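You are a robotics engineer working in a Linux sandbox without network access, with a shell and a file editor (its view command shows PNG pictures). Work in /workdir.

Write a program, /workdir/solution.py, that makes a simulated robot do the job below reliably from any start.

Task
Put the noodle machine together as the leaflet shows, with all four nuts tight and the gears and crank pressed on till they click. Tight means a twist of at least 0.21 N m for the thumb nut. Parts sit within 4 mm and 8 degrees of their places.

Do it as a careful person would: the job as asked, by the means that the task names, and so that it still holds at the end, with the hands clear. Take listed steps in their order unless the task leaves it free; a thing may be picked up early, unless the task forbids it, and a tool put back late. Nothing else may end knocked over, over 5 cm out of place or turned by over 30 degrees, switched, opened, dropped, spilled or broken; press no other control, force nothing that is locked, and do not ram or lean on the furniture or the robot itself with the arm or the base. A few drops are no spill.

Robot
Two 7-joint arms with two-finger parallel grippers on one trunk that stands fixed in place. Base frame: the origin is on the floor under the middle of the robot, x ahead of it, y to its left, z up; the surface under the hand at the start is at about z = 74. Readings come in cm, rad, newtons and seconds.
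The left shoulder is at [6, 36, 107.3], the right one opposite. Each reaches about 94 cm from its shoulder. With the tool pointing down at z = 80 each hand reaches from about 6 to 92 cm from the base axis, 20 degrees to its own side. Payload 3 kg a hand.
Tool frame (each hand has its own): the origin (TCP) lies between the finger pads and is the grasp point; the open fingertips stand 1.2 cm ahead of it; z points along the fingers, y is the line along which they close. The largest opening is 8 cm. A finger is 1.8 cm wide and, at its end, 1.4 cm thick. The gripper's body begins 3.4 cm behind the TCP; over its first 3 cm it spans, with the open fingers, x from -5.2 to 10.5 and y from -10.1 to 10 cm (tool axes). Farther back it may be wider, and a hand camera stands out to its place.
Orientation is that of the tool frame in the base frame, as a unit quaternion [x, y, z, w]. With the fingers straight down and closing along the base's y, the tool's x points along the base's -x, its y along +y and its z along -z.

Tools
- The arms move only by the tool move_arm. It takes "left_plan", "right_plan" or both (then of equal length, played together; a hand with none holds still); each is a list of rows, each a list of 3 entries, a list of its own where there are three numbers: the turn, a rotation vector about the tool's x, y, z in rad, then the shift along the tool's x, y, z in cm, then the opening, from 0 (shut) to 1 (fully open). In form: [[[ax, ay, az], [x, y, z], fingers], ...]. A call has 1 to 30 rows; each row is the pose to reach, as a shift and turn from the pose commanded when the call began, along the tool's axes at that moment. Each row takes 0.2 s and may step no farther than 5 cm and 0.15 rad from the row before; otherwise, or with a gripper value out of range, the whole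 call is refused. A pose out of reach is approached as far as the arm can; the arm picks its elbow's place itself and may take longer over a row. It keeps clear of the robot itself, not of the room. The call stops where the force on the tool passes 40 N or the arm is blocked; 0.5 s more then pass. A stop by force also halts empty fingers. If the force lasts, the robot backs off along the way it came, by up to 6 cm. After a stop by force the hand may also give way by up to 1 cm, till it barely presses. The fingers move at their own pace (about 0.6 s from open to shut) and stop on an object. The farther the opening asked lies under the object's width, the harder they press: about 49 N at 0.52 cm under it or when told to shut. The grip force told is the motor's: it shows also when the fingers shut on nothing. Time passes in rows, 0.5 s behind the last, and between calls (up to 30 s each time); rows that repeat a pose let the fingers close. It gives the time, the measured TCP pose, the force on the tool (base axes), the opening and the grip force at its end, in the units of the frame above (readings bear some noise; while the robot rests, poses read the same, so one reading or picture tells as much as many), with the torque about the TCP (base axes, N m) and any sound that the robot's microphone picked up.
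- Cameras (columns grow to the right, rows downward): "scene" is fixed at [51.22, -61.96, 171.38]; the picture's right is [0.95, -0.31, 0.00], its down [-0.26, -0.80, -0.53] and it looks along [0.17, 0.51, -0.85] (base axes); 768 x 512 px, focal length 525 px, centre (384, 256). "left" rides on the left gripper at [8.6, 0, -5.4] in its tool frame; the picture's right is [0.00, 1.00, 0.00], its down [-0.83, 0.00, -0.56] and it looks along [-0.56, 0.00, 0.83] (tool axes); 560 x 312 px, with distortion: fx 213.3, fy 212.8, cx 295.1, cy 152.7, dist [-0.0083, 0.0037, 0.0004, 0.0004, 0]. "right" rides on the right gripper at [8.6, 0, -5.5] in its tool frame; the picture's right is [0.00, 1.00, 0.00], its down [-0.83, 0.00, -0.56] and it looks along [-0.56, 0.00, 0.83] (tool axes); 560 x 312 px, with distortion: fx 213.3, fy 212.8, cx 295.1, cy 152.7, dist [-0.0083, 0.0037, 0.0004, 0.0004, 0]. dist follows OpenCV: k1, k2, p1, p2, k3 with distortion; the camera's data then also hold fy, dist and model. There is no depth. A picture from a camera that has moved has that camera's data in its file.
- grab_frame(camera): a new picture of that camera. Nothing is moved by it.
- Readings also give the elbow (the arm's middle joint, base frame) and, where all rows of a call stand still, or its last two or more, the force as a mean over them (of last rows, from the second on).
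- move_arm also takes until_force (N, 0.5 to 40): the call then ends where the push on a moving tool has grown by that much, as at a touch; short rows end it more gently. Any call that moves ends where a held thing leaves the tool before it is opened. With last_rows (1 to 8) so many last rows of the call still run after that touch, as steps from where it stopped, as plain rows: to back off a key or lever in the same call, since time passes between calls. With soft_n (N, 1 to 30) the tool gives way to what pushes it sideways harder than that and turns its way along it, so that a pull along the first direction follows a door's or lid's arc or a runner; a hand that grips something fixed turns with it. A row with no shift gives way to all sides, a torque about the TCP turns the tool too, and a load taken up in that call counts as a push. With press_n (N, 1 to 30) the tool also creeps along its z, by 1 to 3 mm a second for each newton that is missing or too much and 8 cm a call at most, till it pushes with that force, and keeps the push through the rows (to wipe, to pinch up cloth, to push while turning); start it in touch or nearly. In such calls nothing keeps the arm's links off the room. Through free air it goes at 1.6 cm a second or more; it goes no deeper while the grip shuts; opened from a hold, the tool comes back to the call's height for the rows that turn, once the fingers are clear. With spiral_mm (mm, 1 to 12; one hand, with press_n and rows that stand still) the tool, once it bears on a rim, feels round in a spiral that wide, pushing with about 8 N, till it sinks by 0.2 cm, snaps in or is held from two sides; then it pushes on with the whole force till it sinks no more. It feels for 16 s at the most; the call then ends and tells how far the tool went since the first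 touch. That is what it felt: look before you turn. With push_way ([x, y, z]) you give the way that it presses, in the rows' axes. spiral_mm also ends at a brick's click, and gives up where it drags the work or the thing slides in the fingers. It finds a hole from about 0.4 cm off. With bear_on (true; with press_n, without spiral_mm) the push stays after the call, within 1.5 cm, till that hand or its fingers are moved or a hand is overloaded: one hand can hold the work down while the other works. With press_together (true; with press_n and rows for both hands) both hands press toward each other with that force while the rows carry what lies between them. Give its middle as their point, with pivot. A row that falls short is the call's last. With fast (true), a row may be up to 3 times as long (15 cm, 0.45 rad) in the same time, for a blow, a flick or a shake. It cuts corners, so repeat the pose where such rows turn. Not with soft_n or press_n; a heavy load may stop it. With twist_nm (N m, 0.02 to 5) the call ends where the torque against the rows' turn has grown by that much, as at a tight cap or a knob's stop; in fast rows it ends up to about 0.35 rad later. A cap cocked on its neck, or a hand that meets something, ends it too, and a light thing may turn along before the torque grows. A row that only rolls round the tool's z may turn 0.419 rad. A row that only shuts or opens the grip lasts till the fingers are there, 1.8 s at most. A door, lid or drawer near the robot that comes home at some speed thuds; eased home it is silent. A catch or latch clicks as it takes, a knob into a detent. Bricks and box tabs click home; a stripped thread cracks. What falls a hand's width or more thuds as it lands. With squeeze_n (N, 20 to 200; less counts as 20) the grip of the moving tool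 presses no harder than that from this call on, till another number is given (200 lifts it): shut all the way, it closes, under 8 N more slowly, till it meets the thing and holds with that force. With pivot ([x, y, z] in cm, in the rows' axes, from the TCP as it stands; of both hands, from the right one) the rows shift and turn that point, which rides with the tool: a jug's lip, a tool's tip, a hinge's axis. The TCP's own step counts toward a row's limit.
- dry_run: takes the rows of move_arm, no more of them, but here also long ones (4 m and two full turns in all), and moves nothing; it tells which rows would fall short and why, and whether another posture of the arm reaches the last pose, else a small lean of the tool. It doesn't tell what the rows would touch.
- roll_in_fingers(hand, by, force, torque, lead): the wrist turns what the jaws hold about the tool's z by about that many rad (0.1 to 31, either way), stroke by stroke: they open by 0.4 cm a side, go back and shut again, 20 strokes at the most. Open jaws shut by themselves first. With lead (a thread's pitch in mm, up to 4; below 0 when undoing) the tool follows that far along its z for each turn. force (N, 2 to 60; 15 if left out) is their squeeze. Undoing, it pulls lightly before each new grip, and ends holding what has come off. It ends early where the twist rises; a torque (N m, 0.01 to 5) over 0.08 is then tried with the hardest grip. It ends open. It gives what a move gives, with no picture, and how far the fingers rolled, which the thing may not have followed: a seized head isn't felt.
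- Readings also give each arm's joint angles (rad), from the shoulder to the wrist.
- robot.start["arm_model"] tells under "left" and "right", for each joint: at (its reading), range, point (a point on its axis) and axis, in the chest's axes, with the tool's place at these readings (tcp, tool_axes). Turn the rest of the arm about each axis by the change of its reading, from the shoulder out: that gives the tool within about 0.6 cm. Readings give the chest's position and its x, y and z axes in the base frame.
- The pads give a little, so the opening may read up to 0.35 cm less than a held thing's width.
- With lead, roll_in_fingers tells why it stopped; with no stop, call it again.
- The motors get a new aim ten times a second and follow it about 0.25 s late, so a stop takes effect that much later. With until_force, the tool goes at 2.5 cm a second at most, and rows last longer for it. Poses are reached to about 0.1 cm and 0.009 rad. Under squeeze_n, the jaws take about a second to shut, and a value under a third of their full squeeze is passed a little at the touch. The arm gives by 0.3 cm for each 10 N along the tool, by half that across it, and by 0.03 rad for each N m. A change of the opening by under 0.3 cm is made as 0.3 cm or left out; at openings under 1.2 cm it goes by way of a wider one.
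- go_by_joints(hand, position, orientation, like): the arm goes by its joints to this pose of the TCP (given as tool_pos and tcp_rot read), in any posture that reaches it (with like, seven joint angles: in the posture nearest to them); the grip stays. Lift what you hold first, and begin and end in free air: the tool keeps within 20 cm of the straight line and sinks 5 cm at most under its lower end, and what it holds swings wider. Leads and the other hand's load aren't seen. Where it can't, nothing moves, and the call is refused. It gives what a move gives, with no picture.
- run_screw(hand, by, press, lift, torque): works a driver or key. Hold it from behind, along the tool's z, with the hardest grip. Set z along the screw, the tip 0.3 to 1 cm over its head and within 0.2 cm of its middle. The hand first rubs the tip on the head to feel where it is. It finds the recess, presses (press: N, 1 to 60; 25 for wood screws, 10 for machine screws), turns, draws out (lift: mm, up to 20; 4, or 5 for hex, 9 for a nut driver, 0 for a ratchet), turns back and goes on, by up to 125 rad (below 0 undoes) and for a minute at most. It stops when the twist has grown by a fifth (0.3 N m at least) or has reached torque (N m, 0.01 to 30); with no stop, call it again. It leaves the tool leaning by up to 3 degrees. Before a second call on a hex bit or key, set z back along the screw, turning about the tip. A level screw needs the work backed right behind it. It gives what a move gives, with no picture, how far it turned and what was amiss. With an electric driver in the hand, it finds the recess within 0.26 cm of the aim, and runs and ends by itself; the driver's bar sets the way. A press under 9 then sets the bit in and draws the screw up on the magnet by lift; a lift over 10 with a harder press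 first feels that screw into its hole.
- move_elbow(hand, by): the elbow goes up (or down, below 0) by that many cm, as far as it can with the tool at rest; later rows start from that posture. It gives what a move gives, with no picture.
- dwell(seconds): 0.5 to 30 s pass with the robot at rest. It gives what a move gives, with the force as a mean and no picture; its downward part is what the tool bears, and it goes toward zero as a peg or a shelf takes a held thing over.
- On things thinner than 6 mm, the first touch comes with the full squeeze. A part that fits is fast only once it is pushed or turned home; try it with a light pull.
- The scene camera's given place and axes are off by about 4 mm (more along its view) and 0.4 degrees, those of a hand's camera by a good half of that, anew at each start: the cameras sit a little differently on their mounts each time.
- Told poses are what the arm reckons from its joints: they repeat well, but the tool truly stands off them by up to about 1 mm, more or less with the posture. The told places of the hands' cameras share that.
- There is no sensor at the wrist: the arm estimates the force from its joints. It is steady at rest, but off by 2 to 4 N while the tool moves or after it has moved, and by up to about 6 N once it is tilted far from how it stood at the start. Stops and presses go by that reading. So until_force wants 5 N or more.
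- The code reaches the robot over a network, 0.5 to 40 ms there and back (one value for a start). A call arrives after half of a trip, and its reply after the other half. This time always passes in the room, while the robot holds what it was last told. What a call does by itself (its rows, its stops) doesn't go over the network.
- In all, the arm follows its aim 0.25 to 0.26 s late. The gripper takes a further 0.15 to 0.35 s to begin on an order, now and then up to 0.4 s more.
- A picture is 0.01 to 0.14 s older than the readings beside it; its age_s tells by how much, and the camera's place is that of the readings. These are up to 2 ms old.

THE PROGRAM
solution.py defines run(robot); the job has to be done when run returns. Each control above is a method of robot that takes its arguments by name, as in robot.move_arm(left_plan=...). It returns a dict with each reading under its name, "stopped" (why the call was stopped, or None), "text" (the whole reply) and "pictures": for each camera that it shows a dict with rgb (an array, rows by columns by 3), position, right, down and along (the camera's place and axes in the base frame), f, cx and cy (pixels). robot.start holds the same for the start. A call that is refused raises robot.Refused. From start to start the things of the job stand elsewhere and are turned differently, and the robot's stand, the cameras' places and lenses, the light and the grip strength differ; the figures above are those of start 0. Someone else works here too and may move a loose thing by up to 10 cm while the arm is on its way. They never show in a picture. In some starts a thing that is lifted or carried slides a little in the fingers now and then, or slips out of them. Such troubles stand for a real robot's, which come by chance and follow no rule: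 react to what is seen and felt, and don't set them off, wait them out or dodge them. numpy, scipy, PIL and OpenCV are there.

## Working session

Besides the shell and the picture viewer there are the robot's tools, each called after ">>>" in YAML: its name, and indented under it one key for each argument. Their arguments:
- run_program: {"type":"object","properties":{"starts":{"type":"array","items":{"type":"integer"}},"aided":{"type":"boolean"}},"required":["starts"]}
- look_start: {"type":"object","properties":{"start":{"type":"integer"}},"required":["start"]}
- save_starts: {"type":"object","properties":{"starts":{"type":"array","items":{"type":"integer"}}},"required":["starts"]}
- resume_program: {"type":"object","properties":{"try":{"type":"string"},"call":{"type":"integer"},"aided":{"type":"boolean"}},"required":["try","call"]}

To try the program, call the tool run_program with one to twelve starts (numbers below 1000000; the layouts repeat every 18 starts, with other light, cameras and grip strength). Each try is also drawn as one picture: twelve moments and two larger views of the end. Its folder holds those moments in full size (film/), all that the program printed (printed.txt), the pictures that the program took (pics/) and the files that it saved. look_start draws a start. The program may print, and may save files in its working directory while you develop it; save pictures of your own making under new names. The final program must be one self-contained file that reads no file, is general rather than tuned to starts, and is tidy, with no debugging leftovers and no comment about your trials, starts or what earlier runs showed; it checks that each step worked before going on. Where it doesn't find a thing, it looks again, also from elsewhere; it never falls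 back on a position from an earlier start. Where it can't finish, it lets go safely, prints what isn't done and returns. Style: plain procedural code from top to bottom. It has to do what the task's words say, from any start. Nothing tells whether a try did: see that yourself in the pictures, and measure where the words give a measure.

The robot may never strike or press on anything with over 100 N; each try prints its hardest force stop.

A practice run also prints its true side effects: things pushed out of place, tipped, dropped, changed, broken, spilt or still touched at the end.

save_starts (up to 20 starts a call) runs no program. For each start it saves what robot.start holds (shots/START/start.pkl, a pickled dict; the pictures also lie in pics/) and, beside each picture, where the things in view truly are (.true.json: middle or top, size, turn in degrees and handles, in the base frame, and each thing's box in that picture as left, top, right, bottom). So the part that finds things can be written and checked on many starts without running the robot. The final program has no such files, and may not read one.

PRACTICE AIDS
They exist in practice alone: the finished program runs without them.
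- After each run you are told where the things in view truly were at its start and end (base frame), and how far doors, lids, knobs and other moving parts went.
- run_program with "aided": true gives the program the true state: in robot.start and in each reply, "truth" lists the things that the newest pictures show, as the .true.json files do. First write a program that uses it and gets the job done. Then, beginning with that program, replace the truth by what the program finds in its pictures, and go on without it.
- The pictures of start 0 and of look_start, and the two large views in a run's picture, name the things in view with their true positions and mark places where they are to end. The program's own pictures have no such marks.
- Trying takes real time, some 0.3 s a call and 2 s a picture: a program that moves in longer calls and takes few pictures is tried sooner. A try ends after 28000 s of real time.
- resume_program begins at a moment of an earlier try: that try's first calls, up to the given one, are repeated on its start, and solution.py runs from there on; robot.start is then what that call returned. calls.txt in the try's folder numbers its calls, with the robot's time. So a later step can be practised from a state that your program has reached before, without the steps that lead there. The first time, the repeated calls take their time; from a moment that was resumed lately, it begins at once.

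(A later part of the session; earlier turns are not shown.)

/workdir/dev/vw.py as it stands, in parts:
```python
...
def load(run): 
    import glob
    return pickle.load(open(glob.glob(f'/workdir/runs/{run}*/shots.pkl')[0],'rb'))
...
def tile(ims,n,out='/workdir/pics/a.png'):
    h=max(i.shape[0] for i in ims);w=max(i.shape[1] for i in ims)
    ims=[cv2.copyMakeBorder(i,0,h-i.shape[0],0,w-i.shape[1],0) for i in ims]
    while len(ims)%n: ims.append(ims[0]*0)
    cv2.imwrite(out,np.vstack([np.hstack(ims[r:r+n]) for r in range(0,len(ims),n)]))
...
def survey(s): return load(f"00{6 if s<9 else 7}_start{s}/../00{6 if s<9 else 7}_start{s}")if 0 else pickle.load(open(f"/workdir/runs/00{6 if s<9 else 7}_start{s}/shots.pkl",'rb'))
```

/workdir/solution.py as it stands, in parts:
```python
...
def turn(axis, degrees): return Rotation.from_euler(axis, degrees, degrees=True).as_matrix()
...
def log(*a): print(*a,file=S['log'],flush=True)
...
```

View /workdir/pics/a.png

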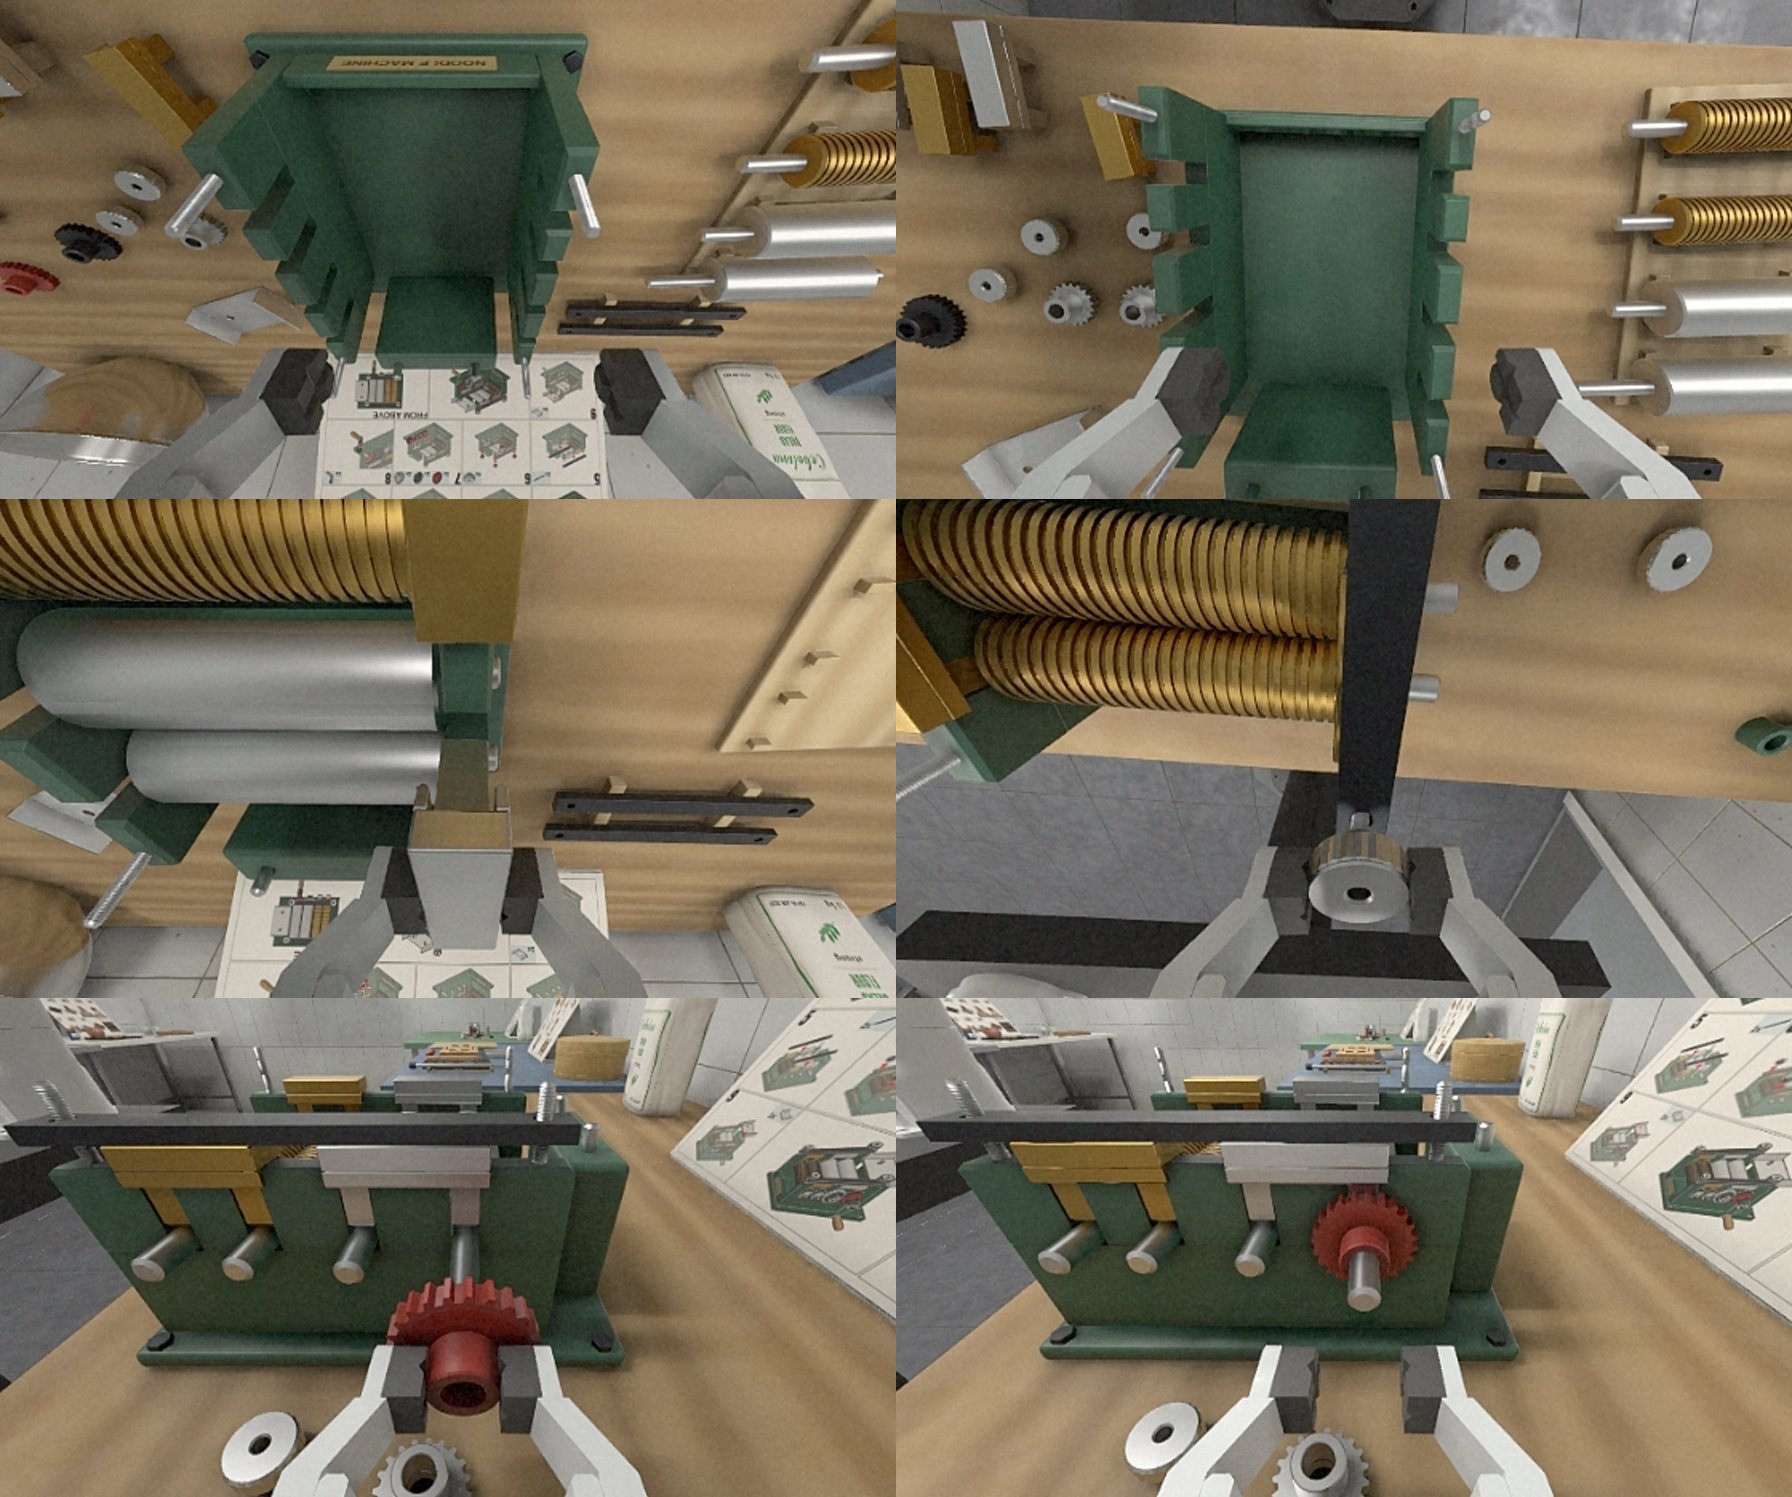

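```bash
mkdir -p /workdir/dev/src && cd /workdir/dev
cat > src/10_geometry.py <<'E'
"""Put the noodle machine together.

Every part is modelled as a few boxes and rods. The hand cameras find the parts by colour and
fit the models to their edges. Each part is then picked, measured in the fingers, felt into its
seat and looked at again. Lengths are in cm and angles in degrees; poses are 4 x 4 matrices.
"""
import cv2
import numpy as np
from scipy.spatial.transform import Rotation


# ------------------------------------------------------------------ poses

def pose(position=(0, 0, 0), rotation=np.eye(3)):
    T = np.eye(4)
    T[:3, :3], T[:3, 3] = rotation, position
    return T


def shift(x=0, y=0, z=0):
    return pose((x, y, z))


def spin(axis, degrees):
    return pose(rotation=Rotation.from_euler(axis, degrees, degrees=True).as_matrix())


def nudge(step):
    """The pose for a shift and a rotation vector in rad, given as six numbers."""
    return pose(step[:3], Rotation.from_rotvec(step[3:]).as_matrix())


def rotvec(T):
    return Rotation.from_matrix(T[:3, :3]).as_rotvec()


def inverse(T):
    return pose(-T[:3, :3].T @ T[:3, 3], T[:3, :3].T)


def apply(T, points):
    return np.asarray(points, float) @ T[:3, :3].T + T[:3, 3]


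def unit(v):
    return v / np.maximum(np.linalg.norm(v, axis=-1, keepdims=True), 1e-9)


def apart(A, B):
    """Distance and angle between two poses."""
    return np.linalg.norm(A[:3, 3] - B[:3, 3]), np.degrees(np.linalg.norm(rotvec(inverse(A) @ B)))


def lattice(*axes):
    return np.stack(np.meshgrid(*axes, indexing='ij'), -1).reshape(-1, len(axes))


# ------------------------------------------------------------------ solids
# A solid is a row of 16 numbers: centre, rotation, half sizes, and 1 for a rod along its z.

def box(x, y, z):
    low, high = np.sort([x, y, z], axis=1).T
    return np.r_[(low + high) / 2, np.eye(3).ravel(), (high - low) / 2, 0]


def rod(radius, z, x=0, y=0):
    return np.r_[x, y, np.mean(z), np.eye(3).ravel(), radius, radius, np.ptp(z) / 2, 1]


def span(half, middle=0):
    return middle - half, middle + half


def moved(T, solids):
    solids = np.array(solids, ndmin=2)
    solids[:, :3] = apply(T, solids[:, :3])
    solids[:, 3:12] = (T[:3, :3] @ solids[:, 3:12].reshape(-1, 3, 3)).reshape(-1, 9)
    return solids


def place_of(solid):
    return pose(solid[:3], solid[3:12].reshape(3, 3))


def seen_from(solids, points):
    """The points in the own axes of each solid."""
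    return (points[None] - solids[:, None, :3]) @ solids[:, 3:12].reshape(-1, 3, 3)


def distance(solids, points):
    """Signed distance of each point from the nearest solid."""
    local = seen_from(solids, points)
    out = np.abs(local) - solids[:, None, 12:15]
    rods = solids[:, 15] > 0
    out[rods, :, 0] = np.hypot(local[rods, :, 0], local[rods, :, 1]) - solids[rods, 12:13]
    out[rods, :, 1] = -99
    return (np.linalg.norm(np.maximum(out, 0), axis=2) + np.minimum(out.max(2), 0)).min(0)


def hidden(solids, eye, points, grow):
    """Which points the solids, grown by a margin, hide from the eye."""
    start = seen_from(solids, eye[None])
    ray = seen_from(solids, points) - start + 1e-9
    half = solids[:, None, 12:15] + grow
    a, b = (-half - start) / ray, (half - start) / ray
    near, far = np.minimum(a, b).max(2), np.maximum(a, b).min(2)
    rods = solids[:, 15] > 0
    start, ray = start[rods, :, :2], ray[rods, :, :2]
    A, B = (ray * ray).sum(2), (ray * start).sum(2)
    root = np.sqrt(np.maximum(B * B - A * ((start * start).sum(2) - half[rods, :, 0] ** 2), 0))
    near[rods] = np.maximum(near[rods], (-B - root) / A)
    far[rods] = np.minimum(far[rods], (-B + root) / A)
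    return ((near < far) & (near < 1) & (far > 0)).any(0)


def skin(solids, spacing):
    """Points all over the surface of the solids."""
    points = []
    for solid in solids:
        p = lattice(*[np.linspace(-1, 1, int(2 * half / spacing) + 2) for half in solid[12:15]])
        p = p[np.abs(p).max(1) == 1]
        if solid[15]:
            p[:, :2] = unit(p[:, :2]) * np.abs(p[:, :2]).max(1, keepdims=True)
        points.append(apply(place_of(solid), p * solid[12:15]))
    points = np.vstack(points)
    return points[distance(solids, points) > -0.01]


# ------------------------------------------------------------------ edges
# An edge sample is a row of 6 numbers: a point and the direction of the edge there.

def line(start, end, spacing=0.3):
    start, end = np.array(start, float), np.array(end, float)
    count = max(1, int(np.linalg.norm(end - start) / spacing))
    steps = np.arange(1, count + 1)[:, None] / (count + 1)
    return np.c_[start + steps * (end - start), np.tile(unit(end - start), (count, 1))]


def ring(radius, z, x=0, y=0):
    angles = np.linspace(0, 2 * np.pi, int(8 + 14 * radius), endpoint=False)
    c, s = np.cos(angles), np.sin(angles)
    return np.c_[x + radius * c, y + radius * s, z + 0 * c, -s, c, 0 * c]


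def moved_edges(T, edges):
    return np.c_[apply(T, edges[:, :3]), edges[:, 3:] @ T[:3, :3].T]


def sharp_edges(solids):
    """The edges of the solids that stand free of the other solids."""
    found = []
    for index, solid in enumerate(solids):
        half = solid[12:15]
        if solid[15]:
            edges = [ring(half[0], z) for z in span(half[2])]
        else:
            corners = lattice(*[(-1, 1)] * 3)
            edges = [line(a * half, b * half) for a in corners for b in corners
                     if (a != b).sum() == 1 and a.sum() < b.sum()]
        edges = moved_edges(place_of(solid), np.vstack(edges))
        if len(solids) > 1:
            edges = edges[distance(np.delete(solids, index, 0), edges[:, :3]) > 0.03]
        found.append(edges)
    return np.vstack(found)


def outline(model, eye):
    """The edges of a model, with the flanks of its rods as they show from the eye."""
    edges = [model['edges']]
    for solid in model['rods']:
        radius, half = solid[12], solid[14]
        x, y, _ = apply(inverse(place_of(solid)), eye)
        for side in (-1, 1):
            angle = np.arctan2(y, x) + side * np.arccos(radius / max(np.hypot(x, y), radius))
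            at = radius * np.cos(angle), radius * np.sin(angle)
            edges.append(moved_edges(place_of(solid), line((*at, -half), (*at, half))))
    return np.vstack(edges)


E
cat > src/20_models.py <<'E'
# ------------------------------------------------------------------ the things

SIDES = (-1, 1)
SLOTS = (-6.67, -2.96, 1.59, 6.19)       # along the frame, from the front
WALL, STUD = 7.49, 9.31                  # the studs stand at (+-STUD, +-WALL) of the frame
LYING = spin('x', 90)                    # a roller's z, its long end, points to the right
ROUND = [spin('z', angle) for angle in range(0, 360, 15)]
TWO_WAYS = [np.eye(4), spin('z', 180)]


def make_model(colour, solids, holes=(), plain=(), turns=(np.eye(4),), rests=(np.eye(4),)):
    """A thing to be found. Its plain solids show no sharp edges; its turns leave it the same;
    its rests are the poses that it takes on the table."""
    solids = np.array(solids)
    edges = np.vstack([sharp_edges(solids), *holes])
    rods = solids[solids[:, 15] > 0]
    solids = np.vstack([solids, *plain])
    return dict(colour=colour, solids=solids, edges=edges, rods=rods, skin=skin(solids, 0.4),
                turns=turns, rests=rests)


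def frame_model():
    ends = [-10.68] + [x + side * 0.65 for x in SLOTS for side in SIDES] + [10.68]
    solids = [box((11.02, 14.3), span(5.45), (0, 9.9))]
    for side in SIDES:
        wall = span(0.68, side * WALL)
        solids += [box(span(10.68), wall, (0, 6.9)), rod(0.38, (9.9, 11.25), 12.6, side * 3.5)]
        solids += [box(tooth, wall, (6.9, 10.85)) for tooth in zip(ends[::2], ends[1::2])]
        solids += [rod(0.3, (10.85, 13.95), x, side * WALL) for x in span(STUD)]
    solids.append(box((-11.57, 15.0), span(9.83), (0, 0.6)))
    return make_model('green', solids, plain=[box((-10.8, -9.8), span(6.9), (0, 4))])


def roller_model(colour, radius, long_end, cradle):
    solids = [rod(radius, span(6.51)), rod(0.6, (-8.92, -6.51)), rod(0.6, (6.51, long_end))]
    return make_model(colour, solids, turns=[spin('z', angle) for angle in range(0, 360, 5)],
                      rests=[shift(z=cradle) @ LYING])


def keeper_model(colour, half, legs):
    solids = [box(span(half), span(1.02), (2.08, 3.68))]
    solids += [box(span(0.59, x), span(0.61), (0, 2.08)) for x in span(legs)]
    return make_model(colour, solids, turns=TWO_WAYS)


def gear_model(colour, radius):
    return make_model(colour, [rod(1.03, (0.8, 2.18)), rod(radius, (0, 0.8))],
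                      holes=[ring(0.63, 2.18)], turns=ROUND)


FRAME = frame_model()
MODELS = {
    'drive roller': roller_model('grey', 2.2, 12.75, 3.0),
    'smooth roller': roller_model('grey', 2.2, 10.5, 3.0),
    'grooved roller': roller_model('gold', 1.78, 10.5, 2.62),
    'short keeper': keeper_model('gold', 2.85, 1.857),
    'long keeper': keeper_model('grey', 3.27, 2.316),
    'strap': make_model('black', [box(span(10.57), span(0.9), (0, 0.8))],
                        holes=[ring(0.38, 0.8, x) for x in span(STUD)],
                        turns=TWO_WAYS, rests=[shift(z=1.2)]),
    'nut': make_model('grey', [rod(1.41, (0.5, 1.6))], holes=[ring(0.34, 1.6)],
                      plain=[rod(0.7, (0, 0.5))], turns=ROUND),
    'red gear': gear_model('red', 2.3),
    'black gear': gear_model('black', 2.3),
    'small gear': gear_model('grey', 1.75),
    'crank': make_model('green', [rod(1.08, (0, 1.68)), box((0, 5.8), span(0.8), (0, 0.5))],
                        holes=[ring(0.64, 1.68)], plain=[rod(0.92, (0.5, 6.2), 5.1)]),
    'chute': make_model('grey', [box(span(3.6), span(5.62), (0, 0.35))] +
                        [box(span(3.6), (side * 5.62, side * 6), (0, 2.38)) for side in SIDES],
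                        holes=[ring(0.46, 0.35, 0, y) for y in span(3.5)], turns=TWO_WAYS),
}


def axle(slot, out=0):
    return shift(SLOTS[slot], 0, 7.5) @ LYING @ shift(z=out)


# The leaflet's steps: the part, its seat in the frame and the way out of it to free air.
UP, RIGHT = np.array([0, 0, 1.0]), np.array([0, -1.0, 0])
STEPS = (
    [(kind, axle(slot), 4.0 * UP) for kind, slot in (
        ('drive roller', 3), ('smooth roller', 2), ('grooved roller', 1), ('grooved roller', 0))] +
    [(kind, shift(x, y, 8.17), 2.7 * UP) for y in (WALL, -WALL)
     for kind, x in (('short keeper', np.mean(SLOTS[:2])), ('long keeper', np.mean(SLOTS[2:])))] +
    [('strap', shift(0, y, 11.85), 2.15 * UP) for y in span(WALL)] +
    [('nut', shift(x, y, 12.65), 1.35 * UP) for y in span(WALL) for x in span(STUD)] +
    [('red gear', axle(3, 8.25), 4.5 * RIGHT), ('black gear', axle(2, 8.25), 2.25 * RIGHT),
     ('small gear', axle(1, 8.25), 2.25 * RIGHT), ('small gear', axle(0, 8.25), 2.25 * RIGHT),
     ('crank', axle(3, 10.7) @ spin('z', -90), 2.05 * RIGHT),
     ('chute', shift(12.6, 0, 9.95), 1.3 * UP)])


# ------------------------------------------------------------------ the robot's hand

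DOWN = spin('y', 180)
SHOULDERS = {'left': np.array([6, 36, 107.3]), 'right': np.array([6, -36, 107.3])}
LENS = pose(rotation=np.array([[0, -0.8271, -0.5621], [1, 0, 0], [0, -0.5621, 0.8271]]))
CAMERAS = {'left': shift(8.585, 0, -5.5) @ LENS, 'right': shift(8.565, 0, -5.4) @ LENS}
HAND = np.array([
    box(span(2.1), span(10.1), (-10.8, -3.4)), box((-5.2, 0), span(1.8), (-8.1, -4.5)),
    box((7.6, 11.4), span(1.3), (-8.3, -5)), box((0, 8.3), span(1), (-10, -7)),
    rod(3.2, (-10.8, -7)), rod(4.6, (-16, -10.8)), rod(6, (-28, -16)),
    box((0, 7), (-7, 0), (-15, -11.3))])


def fingers(opening):
    one = [box(span(0.9), (0, 1.4), (-0.7, 1.2)), box(span(0.9), (0.9, 2.7), (-3.4, -2.2)),
           *moved(shift(0, 1.4, 0) @ spin('x', 32), box(span(0.9), (-1.0, 0), (-2.7, 0)))]
    return np.vstack([moved(turn @ shift(y=opening / 2), one) for turn in TWO_WAYS])


def finger_model():
    """The edges that the hand's camera sees on the wide open fingers."""
    ends = [((0.9, 4.2, 0.964), (0.9, 5.3, 0.964)), ((0.9, 4.92, -0.59), (0.9, 4.92, 0.96)),
            ((0.9, 5.411, -0.49), (0.9, 5.411, 0.96)), ((-0.748, 4.05, -0.586), (-0.748, 4.75, -0.586)),
            ((-0.9, 4.767, -0.586), (0.9, 4.767, -0.586)), ((0.9, 5.348, -0.3), (0.9, 6.199, -1.5)),
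            ((-0.9, 4.658, -0.3), (-0.9, 5.271, -1.5))]
    edges = np.vstack([line(start, end, 0.17) for start, end in ends])
    return dict(edges=np.vstack([edges, edges * [1, -1, 1, 1, -1, 1]]), rods=[])


FINGERS = finger_model()


E
cat > src/30_vision.py <<'E'
# ------------------------------------------------------------------ pictures

# Colours, balanced on the white fingers: log(red / green), log(green / blue), and how far off.
COLOURS = {'grey': (0, 0, 0.2), 'black': (0, -0.04, 0.22), 'gold': (0.29, 0.85, 0.27),
           'green': (-0.42, 0.25, 0.32), 'red': (1.1, 0.2, 0.55)}


def sample(image, uv):
    flat = np.reshape(uv, (-1, 2)).astype(np.float32)
    padded = np.vstack([flat, np.zeros((1024 - len(flat) % 1024, 2), np.float32)])
    values = cv2.remap(image, padded.reshape(-1, 1024, 2), None, cv2.INTER_LINEAR)
    return values.reshape(len(padded), -1)[:len(flat)].reshape(uv.shape[:-1] + image.shape[2:])


def project(picture, points):
    """Pixels of points given in the camera's axes, and whether they lie in the picture."""
    depth = np.maximum(points[:, 2], 0.5)
    x, y = points[:, 0] / depth, points[:, 1] / depth
    k1, k2, p1, p2 = picture['dist'][:4]
    r2 = np.minimum(x * x + y * y, 4)
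    k = 1 + k1 * r2 + k2 * r2 * r2
    uv = np.c_[x * k + 2 * p1 * x * y + p2 * (r2 + 2 * x * x),
               y * k + 2 * p2 * x * y + p1 * (r2 + 2 * y * y)] * picture['focal'] + picture['centre']
    size = np.array(picture['image'].shape[1::-1])
    return uv, (depth > 3) & (uv > 4).all(1) & (uv < size - 5).all(1)


def camera(picture):
    return picture['tool'] @ picture['mount']


def make_picture(shot, hand, position, opening, mount):
    """The camera's axes are told more finely than the tool's, so they give the tool's turn."""
    axes = Rotation.from_matrix(np.c_[shot['right'], shot['down'], shot['along']]).as_matrix()
    picture = dict(hand=hand, tool=pose(position, axes @ LENS[:3, :3].T), mount=mount,
                   opening=opening, image=shot['rgb'].astype(np.float32), dist=shot['dist'],
                   focal=0.9965 * np.array([shot['f'], shot['fy']]),
                   centre=np.array([shot['cx'], shot['cy']]) - 0.5)
    spots = [(0.9, side * (opening / 2 + y), z) for side in SIDES
             for y, z in ((1.5, -1.2), (1.7, -1.6), (1.9, -2))]
    uv, _ = project(picture, apply(inverse(mount), spots))
    white = np.median(sample(cv2.blur(picture['image'], (3, 3)), uv), 0)
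    picture['image'] *= 170 / np.maximum(white, 40)
    return picture


def colour_map(picture, colour):
    """From 0 to 1, how much each pixel has that colour."""
    if colour not in picture:
        level = np.log((cv2.GaussianBlur(picture['image'], (0, 0), 0.7) + 4) / 174)
        u, v, reach = COLOURS[colour]
        off = np.hypot(level[..., 0] - level[..., 1] - u, level[..., 1] - level[..., 2] - v)
        share = np.clip(2.5 - 2.5 * off / reach, 0, 1)
        dark = np.clip(-4 * (level.max(2) + 1), 0, 1)
        picture[colour] = share * {'black': dark, 'grey': 1 - dark}.get(colour, 1)
    return picture[colour]


# ------------------------------------------------------------------ fitting models to edges

def find_steps(image, uv, tangents, reach):
    """Across each edge sample: the offset in pixels of the likeliest colour step, and its height."""
    normals = tangents[:, ::-1] * [-1, 1]
    across = np.arange(-reach - 1.5, reach + 1.6, 0.5)
    grid = (uv[:, None, None] + across[:, None, None] * normals[:, None, None]
            + np.array([[-1.2], [0], [1.2]]) * tangents[:, None, None])
    cut = sample(image, grid).mean(2)
    step = np.linalg.norm(cut[:, 4:] + cut[:, 3:-1] - cut[:, 1:-3] - cut[:, :-4], axis=2) / 2
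    before, peak, after, across = step[:, :-2], step[:, 1:-1], step[:, 2:], across[3:-3]
    peak = np.where((peak >= before) & (peak >= after), peak, 0)
    best = np.arange(len(uv)), (np.sqrt(peak) * np.exp(-0.8 * (across / reach) ** 2)).argmax(1)
    bend = np.minimum(before[best] - 2 * peak[best] + after[best], -1e-3)
    offsets = across[best[1]] + np.clip(0.25 * (before[best] - after[best]) / bend, -0.25, 0.25)
    return normals, offsets, peak[best]


def match(picture, model, T, reach, blockers):
    """Compare the visible edges of a model at T with a picture. For each sample: its point, the
    gradient of its pixel across the edge, the offset seen there and a weight."""
    eye = camera(picture)
    edges = moved_edges(T, outline(model, apply(inverse(T), eye[:3, 3])))
    seen = moved_edges(inverse(eye), edges)
    uv, visible = project(picture, seen[:, :3])
    tangents = (project(picture, seen[:, :3] + 0.01 * seen[:, 3:])[0] - uv) * 100
    visible &= np.linalg.norm(tangents, axis=1) > 2
    if 'solids' in model:
        blockers = np.vstack([moved(picture['tool'], fingers(picture['opening'])), *blockers])
        for solids, grow in ((moved(T, model['solids']), -0.03), (blockers, 0.06)):
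            visible[visible] = ~hidden(solids, eye[:3, 3], edges[visible, :3], grow)
    if not visible.any():
        return np.zeros((0, 8))
    seen = seen[visible, :3]
    normals, offsets, heights = find_steps(picture['image'], uv[visible], unit(tangents[visible]), reach)
    gradients = np.c_[normals, -(normals * seen[:, :2]).sum(1) / seen[:, 2]] / seen[:, 2:]
    return np.c_[edges[visible, :3], picture['focal'][0] * gradients @ eye[:3, :3].T,
                 offsets, np.clip((heights - 5) / 15, 0, 1)]


def leverage(matches, axes):
    """How the matched edges move in the picture as the model is nudged in the given axes."""
    gradients = matches[:, 3:6] @ axes[:3, :3]
    return np.c_[gradients, np.cross(apply(inverse(axes), matches[:, :3]), gradients)]


def solve(levers, matches, reach, total, spread):
    """One robust least squares step; the total so far is held to zero within its spread."""
    stiffness, step = 1 / np.square(spread), 0 * total
    offsets, weights = matches[:, 6], matches[:, 7]
    for _ in range(5):
        trust = weights / (1 + ((offsets - levers @ step) / (0.3 * reach)) ** 2)
        step = np.linalg.solve(levers.T @ (levers * trust[:, None]) + np.diag(stiffness),
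                               levers.T @ (trust * offsets) - stiffness * total)
    return step


def fit(model, T, pictures, spread, blockers=(), axes=None, reaches=(6, 4, 3, 2, 2)):
    """Refine the pose of a model. The spread tells how far it may be off along and about the
    axes. Returns the pose and the share of its visible edges that the pictures bear out."""
    axes = pose(T[:3, 3]) if axes is None else axes
    start, total = inverse(axes) @ T, np.zeros(6)
    spread = np.r_[spread[:3], np.radians(spread[3:])] / 3
    for reach in reaches:
        matches = np.vstack([match(picture, model, T, reach, blockers) for picture in pictures])
        if len(matches) < 15:
            return T, 0.0
        total += solve(leverage(matches, axes @ nudge(total)), matches, reach, total, spread)
        T = axes @ nudge(total) @ start
    return T, np.mean(matches[:, 7] * np.exp(-(matches[:, 6] / 1.1) ** 2))


# ------------------------------------------------------------------ searching

CELL = 0.4
RESTING = (1.5, 1.5, 0.03, 0.3, 0.3, 20)


def plan_view(model, rest):
    """Points on the coloured top of a resting model, and points just beside it."""
    low, high = np.percentile(apply(rest, model['skin']), (0, 100), axis=0)
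    axes = [np.arange(a, b, 0.3) for a, b in zip(low - (1.2, 1.2, 0), high + (1.3, 1.3, 0.1))]
    points = lattice(*axes).reshape(-1, len(axes[2]), 3)
    gaps = distance(moved(rest, model['solids']), points.reshape(-1, 3)).reshape(len(points), -1)
    nearest = gaps <= np.maximum(gaps.min(1, keepdims=True) + 0.01, 0)
    tops = points[np.arange(len(points)), (nearest * points[..., 2]).argmax(1)]
    on_top = tops[(gaps.min(1) <= 0) & (tops[:, 2] < 5.3)]
    beside = tops[(gaps.min(1) > 0.45) & (gaps.min(1) < 0.9)]
    return [p[np.linspace(0, len(p) - 1, 70).astype(int)] for p in (on_top, beside)]


def colour_volume(pictures, colour, corner, counts):
    """For each cell of a block of space, the mean share of a colour in the pictures that show it."""
    points = corner + CELL * lattice(*map(np.arange, counts))
    total, views = np.zeros(len(points)), np.full(len(points), 0.05)
    for picture in pictures:
        uv, visible = project(picture, apply(inverse(camera(picture)), points))
        visible &= sample(open_view(picture), uv) > 0.9
        total += visible * sample(colour_map(picture, colour), uv)
        views += visible
    return (total / views).reshape(counts).astype(np.float32)


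def open_view(picture):
    """1 where the fingers leave the picture free."""
    if 'open' not in picture:
        picture['open'] = np.ones(picture['image'].shape[:2], np.float32)
        for solid in fingers(picture['opening']):
            corners = apply(place_of(solid), lattice(*[span(half + 0.2) for half in solid[12:15]]))
            uv, _ = project(picture, apply(inverse(picture['mount']), corners))
            cv2.fillConvexPoly(picture['open'], cv2.convexHull(uv.astype(np.int32)), 0)
    return picture['open']


def guesses(model, pictures, area, table, count):
    """The likeliest resting poses of a model in an area (x0, y0, x1, y1), going by colour alone."""
    margin = int(np.abs(model['skin']).max() / CELL) + 6
    size = np.ceil(np.subtract(area[2:], area[:2]) / CELL).astype(int)
    corner = np.array([area[0] - CELL * margin, area[1] - CELL * margin, table])
    volume = colour_volume(pictures, model['colour'], corner, (*(size + 2 * margin), 15))
    poses, scores = [], []
    for rest in model['rests']:
        on_top, beside = plan_view(model, rest)
        alike = len(model['turns']) if rest[2, 2] > 0.99 else 1
        for yaw in np.arange(0, 360 / alike, 180 / margin if alike < 3 else 360):
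            score = np.zeros(size, np.float32)
            for points, weight in ((on_top, 1), (beside, -0.7)):
                cells = np.round(apply(spin('z', yaw), points) / CELL + (margin, margin, 0))
                for i, j, k in cells.astype(int):
                    score += weight / len(points) * volume[i:i + size[0], j:j + size[1], min(k, 14)]
            poses.append(spin('z', yaw) @ rest)
            scores.append(score)
    found = []
    for _ in range(count):
        which, i, j = np.unravel_index(np.argmax(scores), np.shape(scores))
        score = scores[which][i, j]
        if score < 0.25:
            break
        found.append((shift(area[0] + CELL * i, area[1] + CELL * j, table) @ poses[which], score))
        for other, T in zip(scores, poses):
            if T[:3, 2] @ poses[which][:3, 2] > -0.5:
                other[max(i - 5, 0):i + 6, max(j - 5, 0):j + 6] = 0
    return found


E
cat > build.sh <<'E'
#!/bin/sh
cd /workdir/dev && cat src/[0-9]*.py > sol.py && cat sol.py "$@" > ../solution.py
E
chmod +x build.sh; cat src/[0-9]*.py > sol.py
cat > ot.py <<'E'
"""offline helpers"""
from sol import *
import vw,pickle,json,time
np.set_printoptions(precision=2,suppress=True,linewidth=200)
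PA=pickle.load(open('/workdir/dev/Pall_tool.pkl','rb'))
def old_mount(s,h): return CAMERAS[h]@nudge(np.array([PA[f's{s}{h[0]}{k}'] for k in('tx','ty','tz','rx','ry','rz')])*[1,1,1,.01,.01,.01])
def old_frame(s): return shift(PA[f's{s}X'],PA[f's{s}Y'],74)@spin('z',PA[f's{s}A'])
def pic_of(c,s=0,mount=None):
    h=c['cam'];pos=c['tool'][0] if 'tool' in c else c['tools'][h][:3,3]
    return make_picture(c,h,pos,c['widths'][h] if 'widths' in c else 8,old_mount(s,h) if mount is None else mount)
def yaw(T): return np.degrees(np.arctan2(T[1,0],T[0,0]))
def canvas(p,s=2): return cv2.resize((np.clip(p['image'][...,::-1]/255,0,1)**.8*255).astype(np.uint8),None,fx=s,fy=s,interpolation=cv2.INTER_CUBIC)
def overlay(im,p,model,T,blockers=(),s=2,label=None):
    m=match(p,model,T,2,blockers)
    uv,_=project(p,apply(inverse(camera(p)),m[:,:3]))
    for u,r in zip(uv,m): cv2.circle(im,tuple(((u+.5)*s-.5).round().astype(int)),1,(0,0,255) if r[7]<.3 else (0,255,0) if abs(r[6])<.8 else (255,0,255),-1)
    if label and len(uv): cv2.putText(im,label,tuple((uv.min(0)*s).astype(int)),0,.4,(0,255,255),1)
    return uv
E
cat > t10.py <<'E'
from ot import *
t=time.time()
s=0;pics=[pic_of(c,s) for c in vw.survey(s)]
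print({k:(len(m['edges']),len(m['skin'])) for k,m in MODELS.items()},len(FRAME['edges']),len(FRAME['skin']))
ims=[]
for i in(4,6):
    im=canvas(pics[i],1.6);overlay(im,pics[i],FRAME,old_frame(s),s=1.6);ims.append(im)
for r,i in(('019',0),('018',4)):
    p=pic_of(vw.load(r)[i]);im=canvas(p,1.6)
    for so in fingers(p['opening']):
        e=sharp_edges(so[None]);uv,_=project(p,apply(inverse(p['mount']),e[:,:3]))
        for u in uv: cv2.circle(im,tuple(((u+.5)*1.6-.5).round().astype(int)),1,(0,0,255),-1)
    ims.append(im)
vw.tile(ims,2)
E
python3 t10.py
```

```text
{'drive roller': (108, 2190), 'smooth roller': (108, 2118), 'grooved roller': (96, 1596), 'short keeper': (196, 612), 'long keeper': (204, 656), 'strap': (338, 880), 'nut': (66, 292), 'red gear': (118, 604), 'black gear': (118, 604), 'small gear': (102, 442), 'crank': (135, 747), 'chute': (380, 1760)} 1954 18114
```

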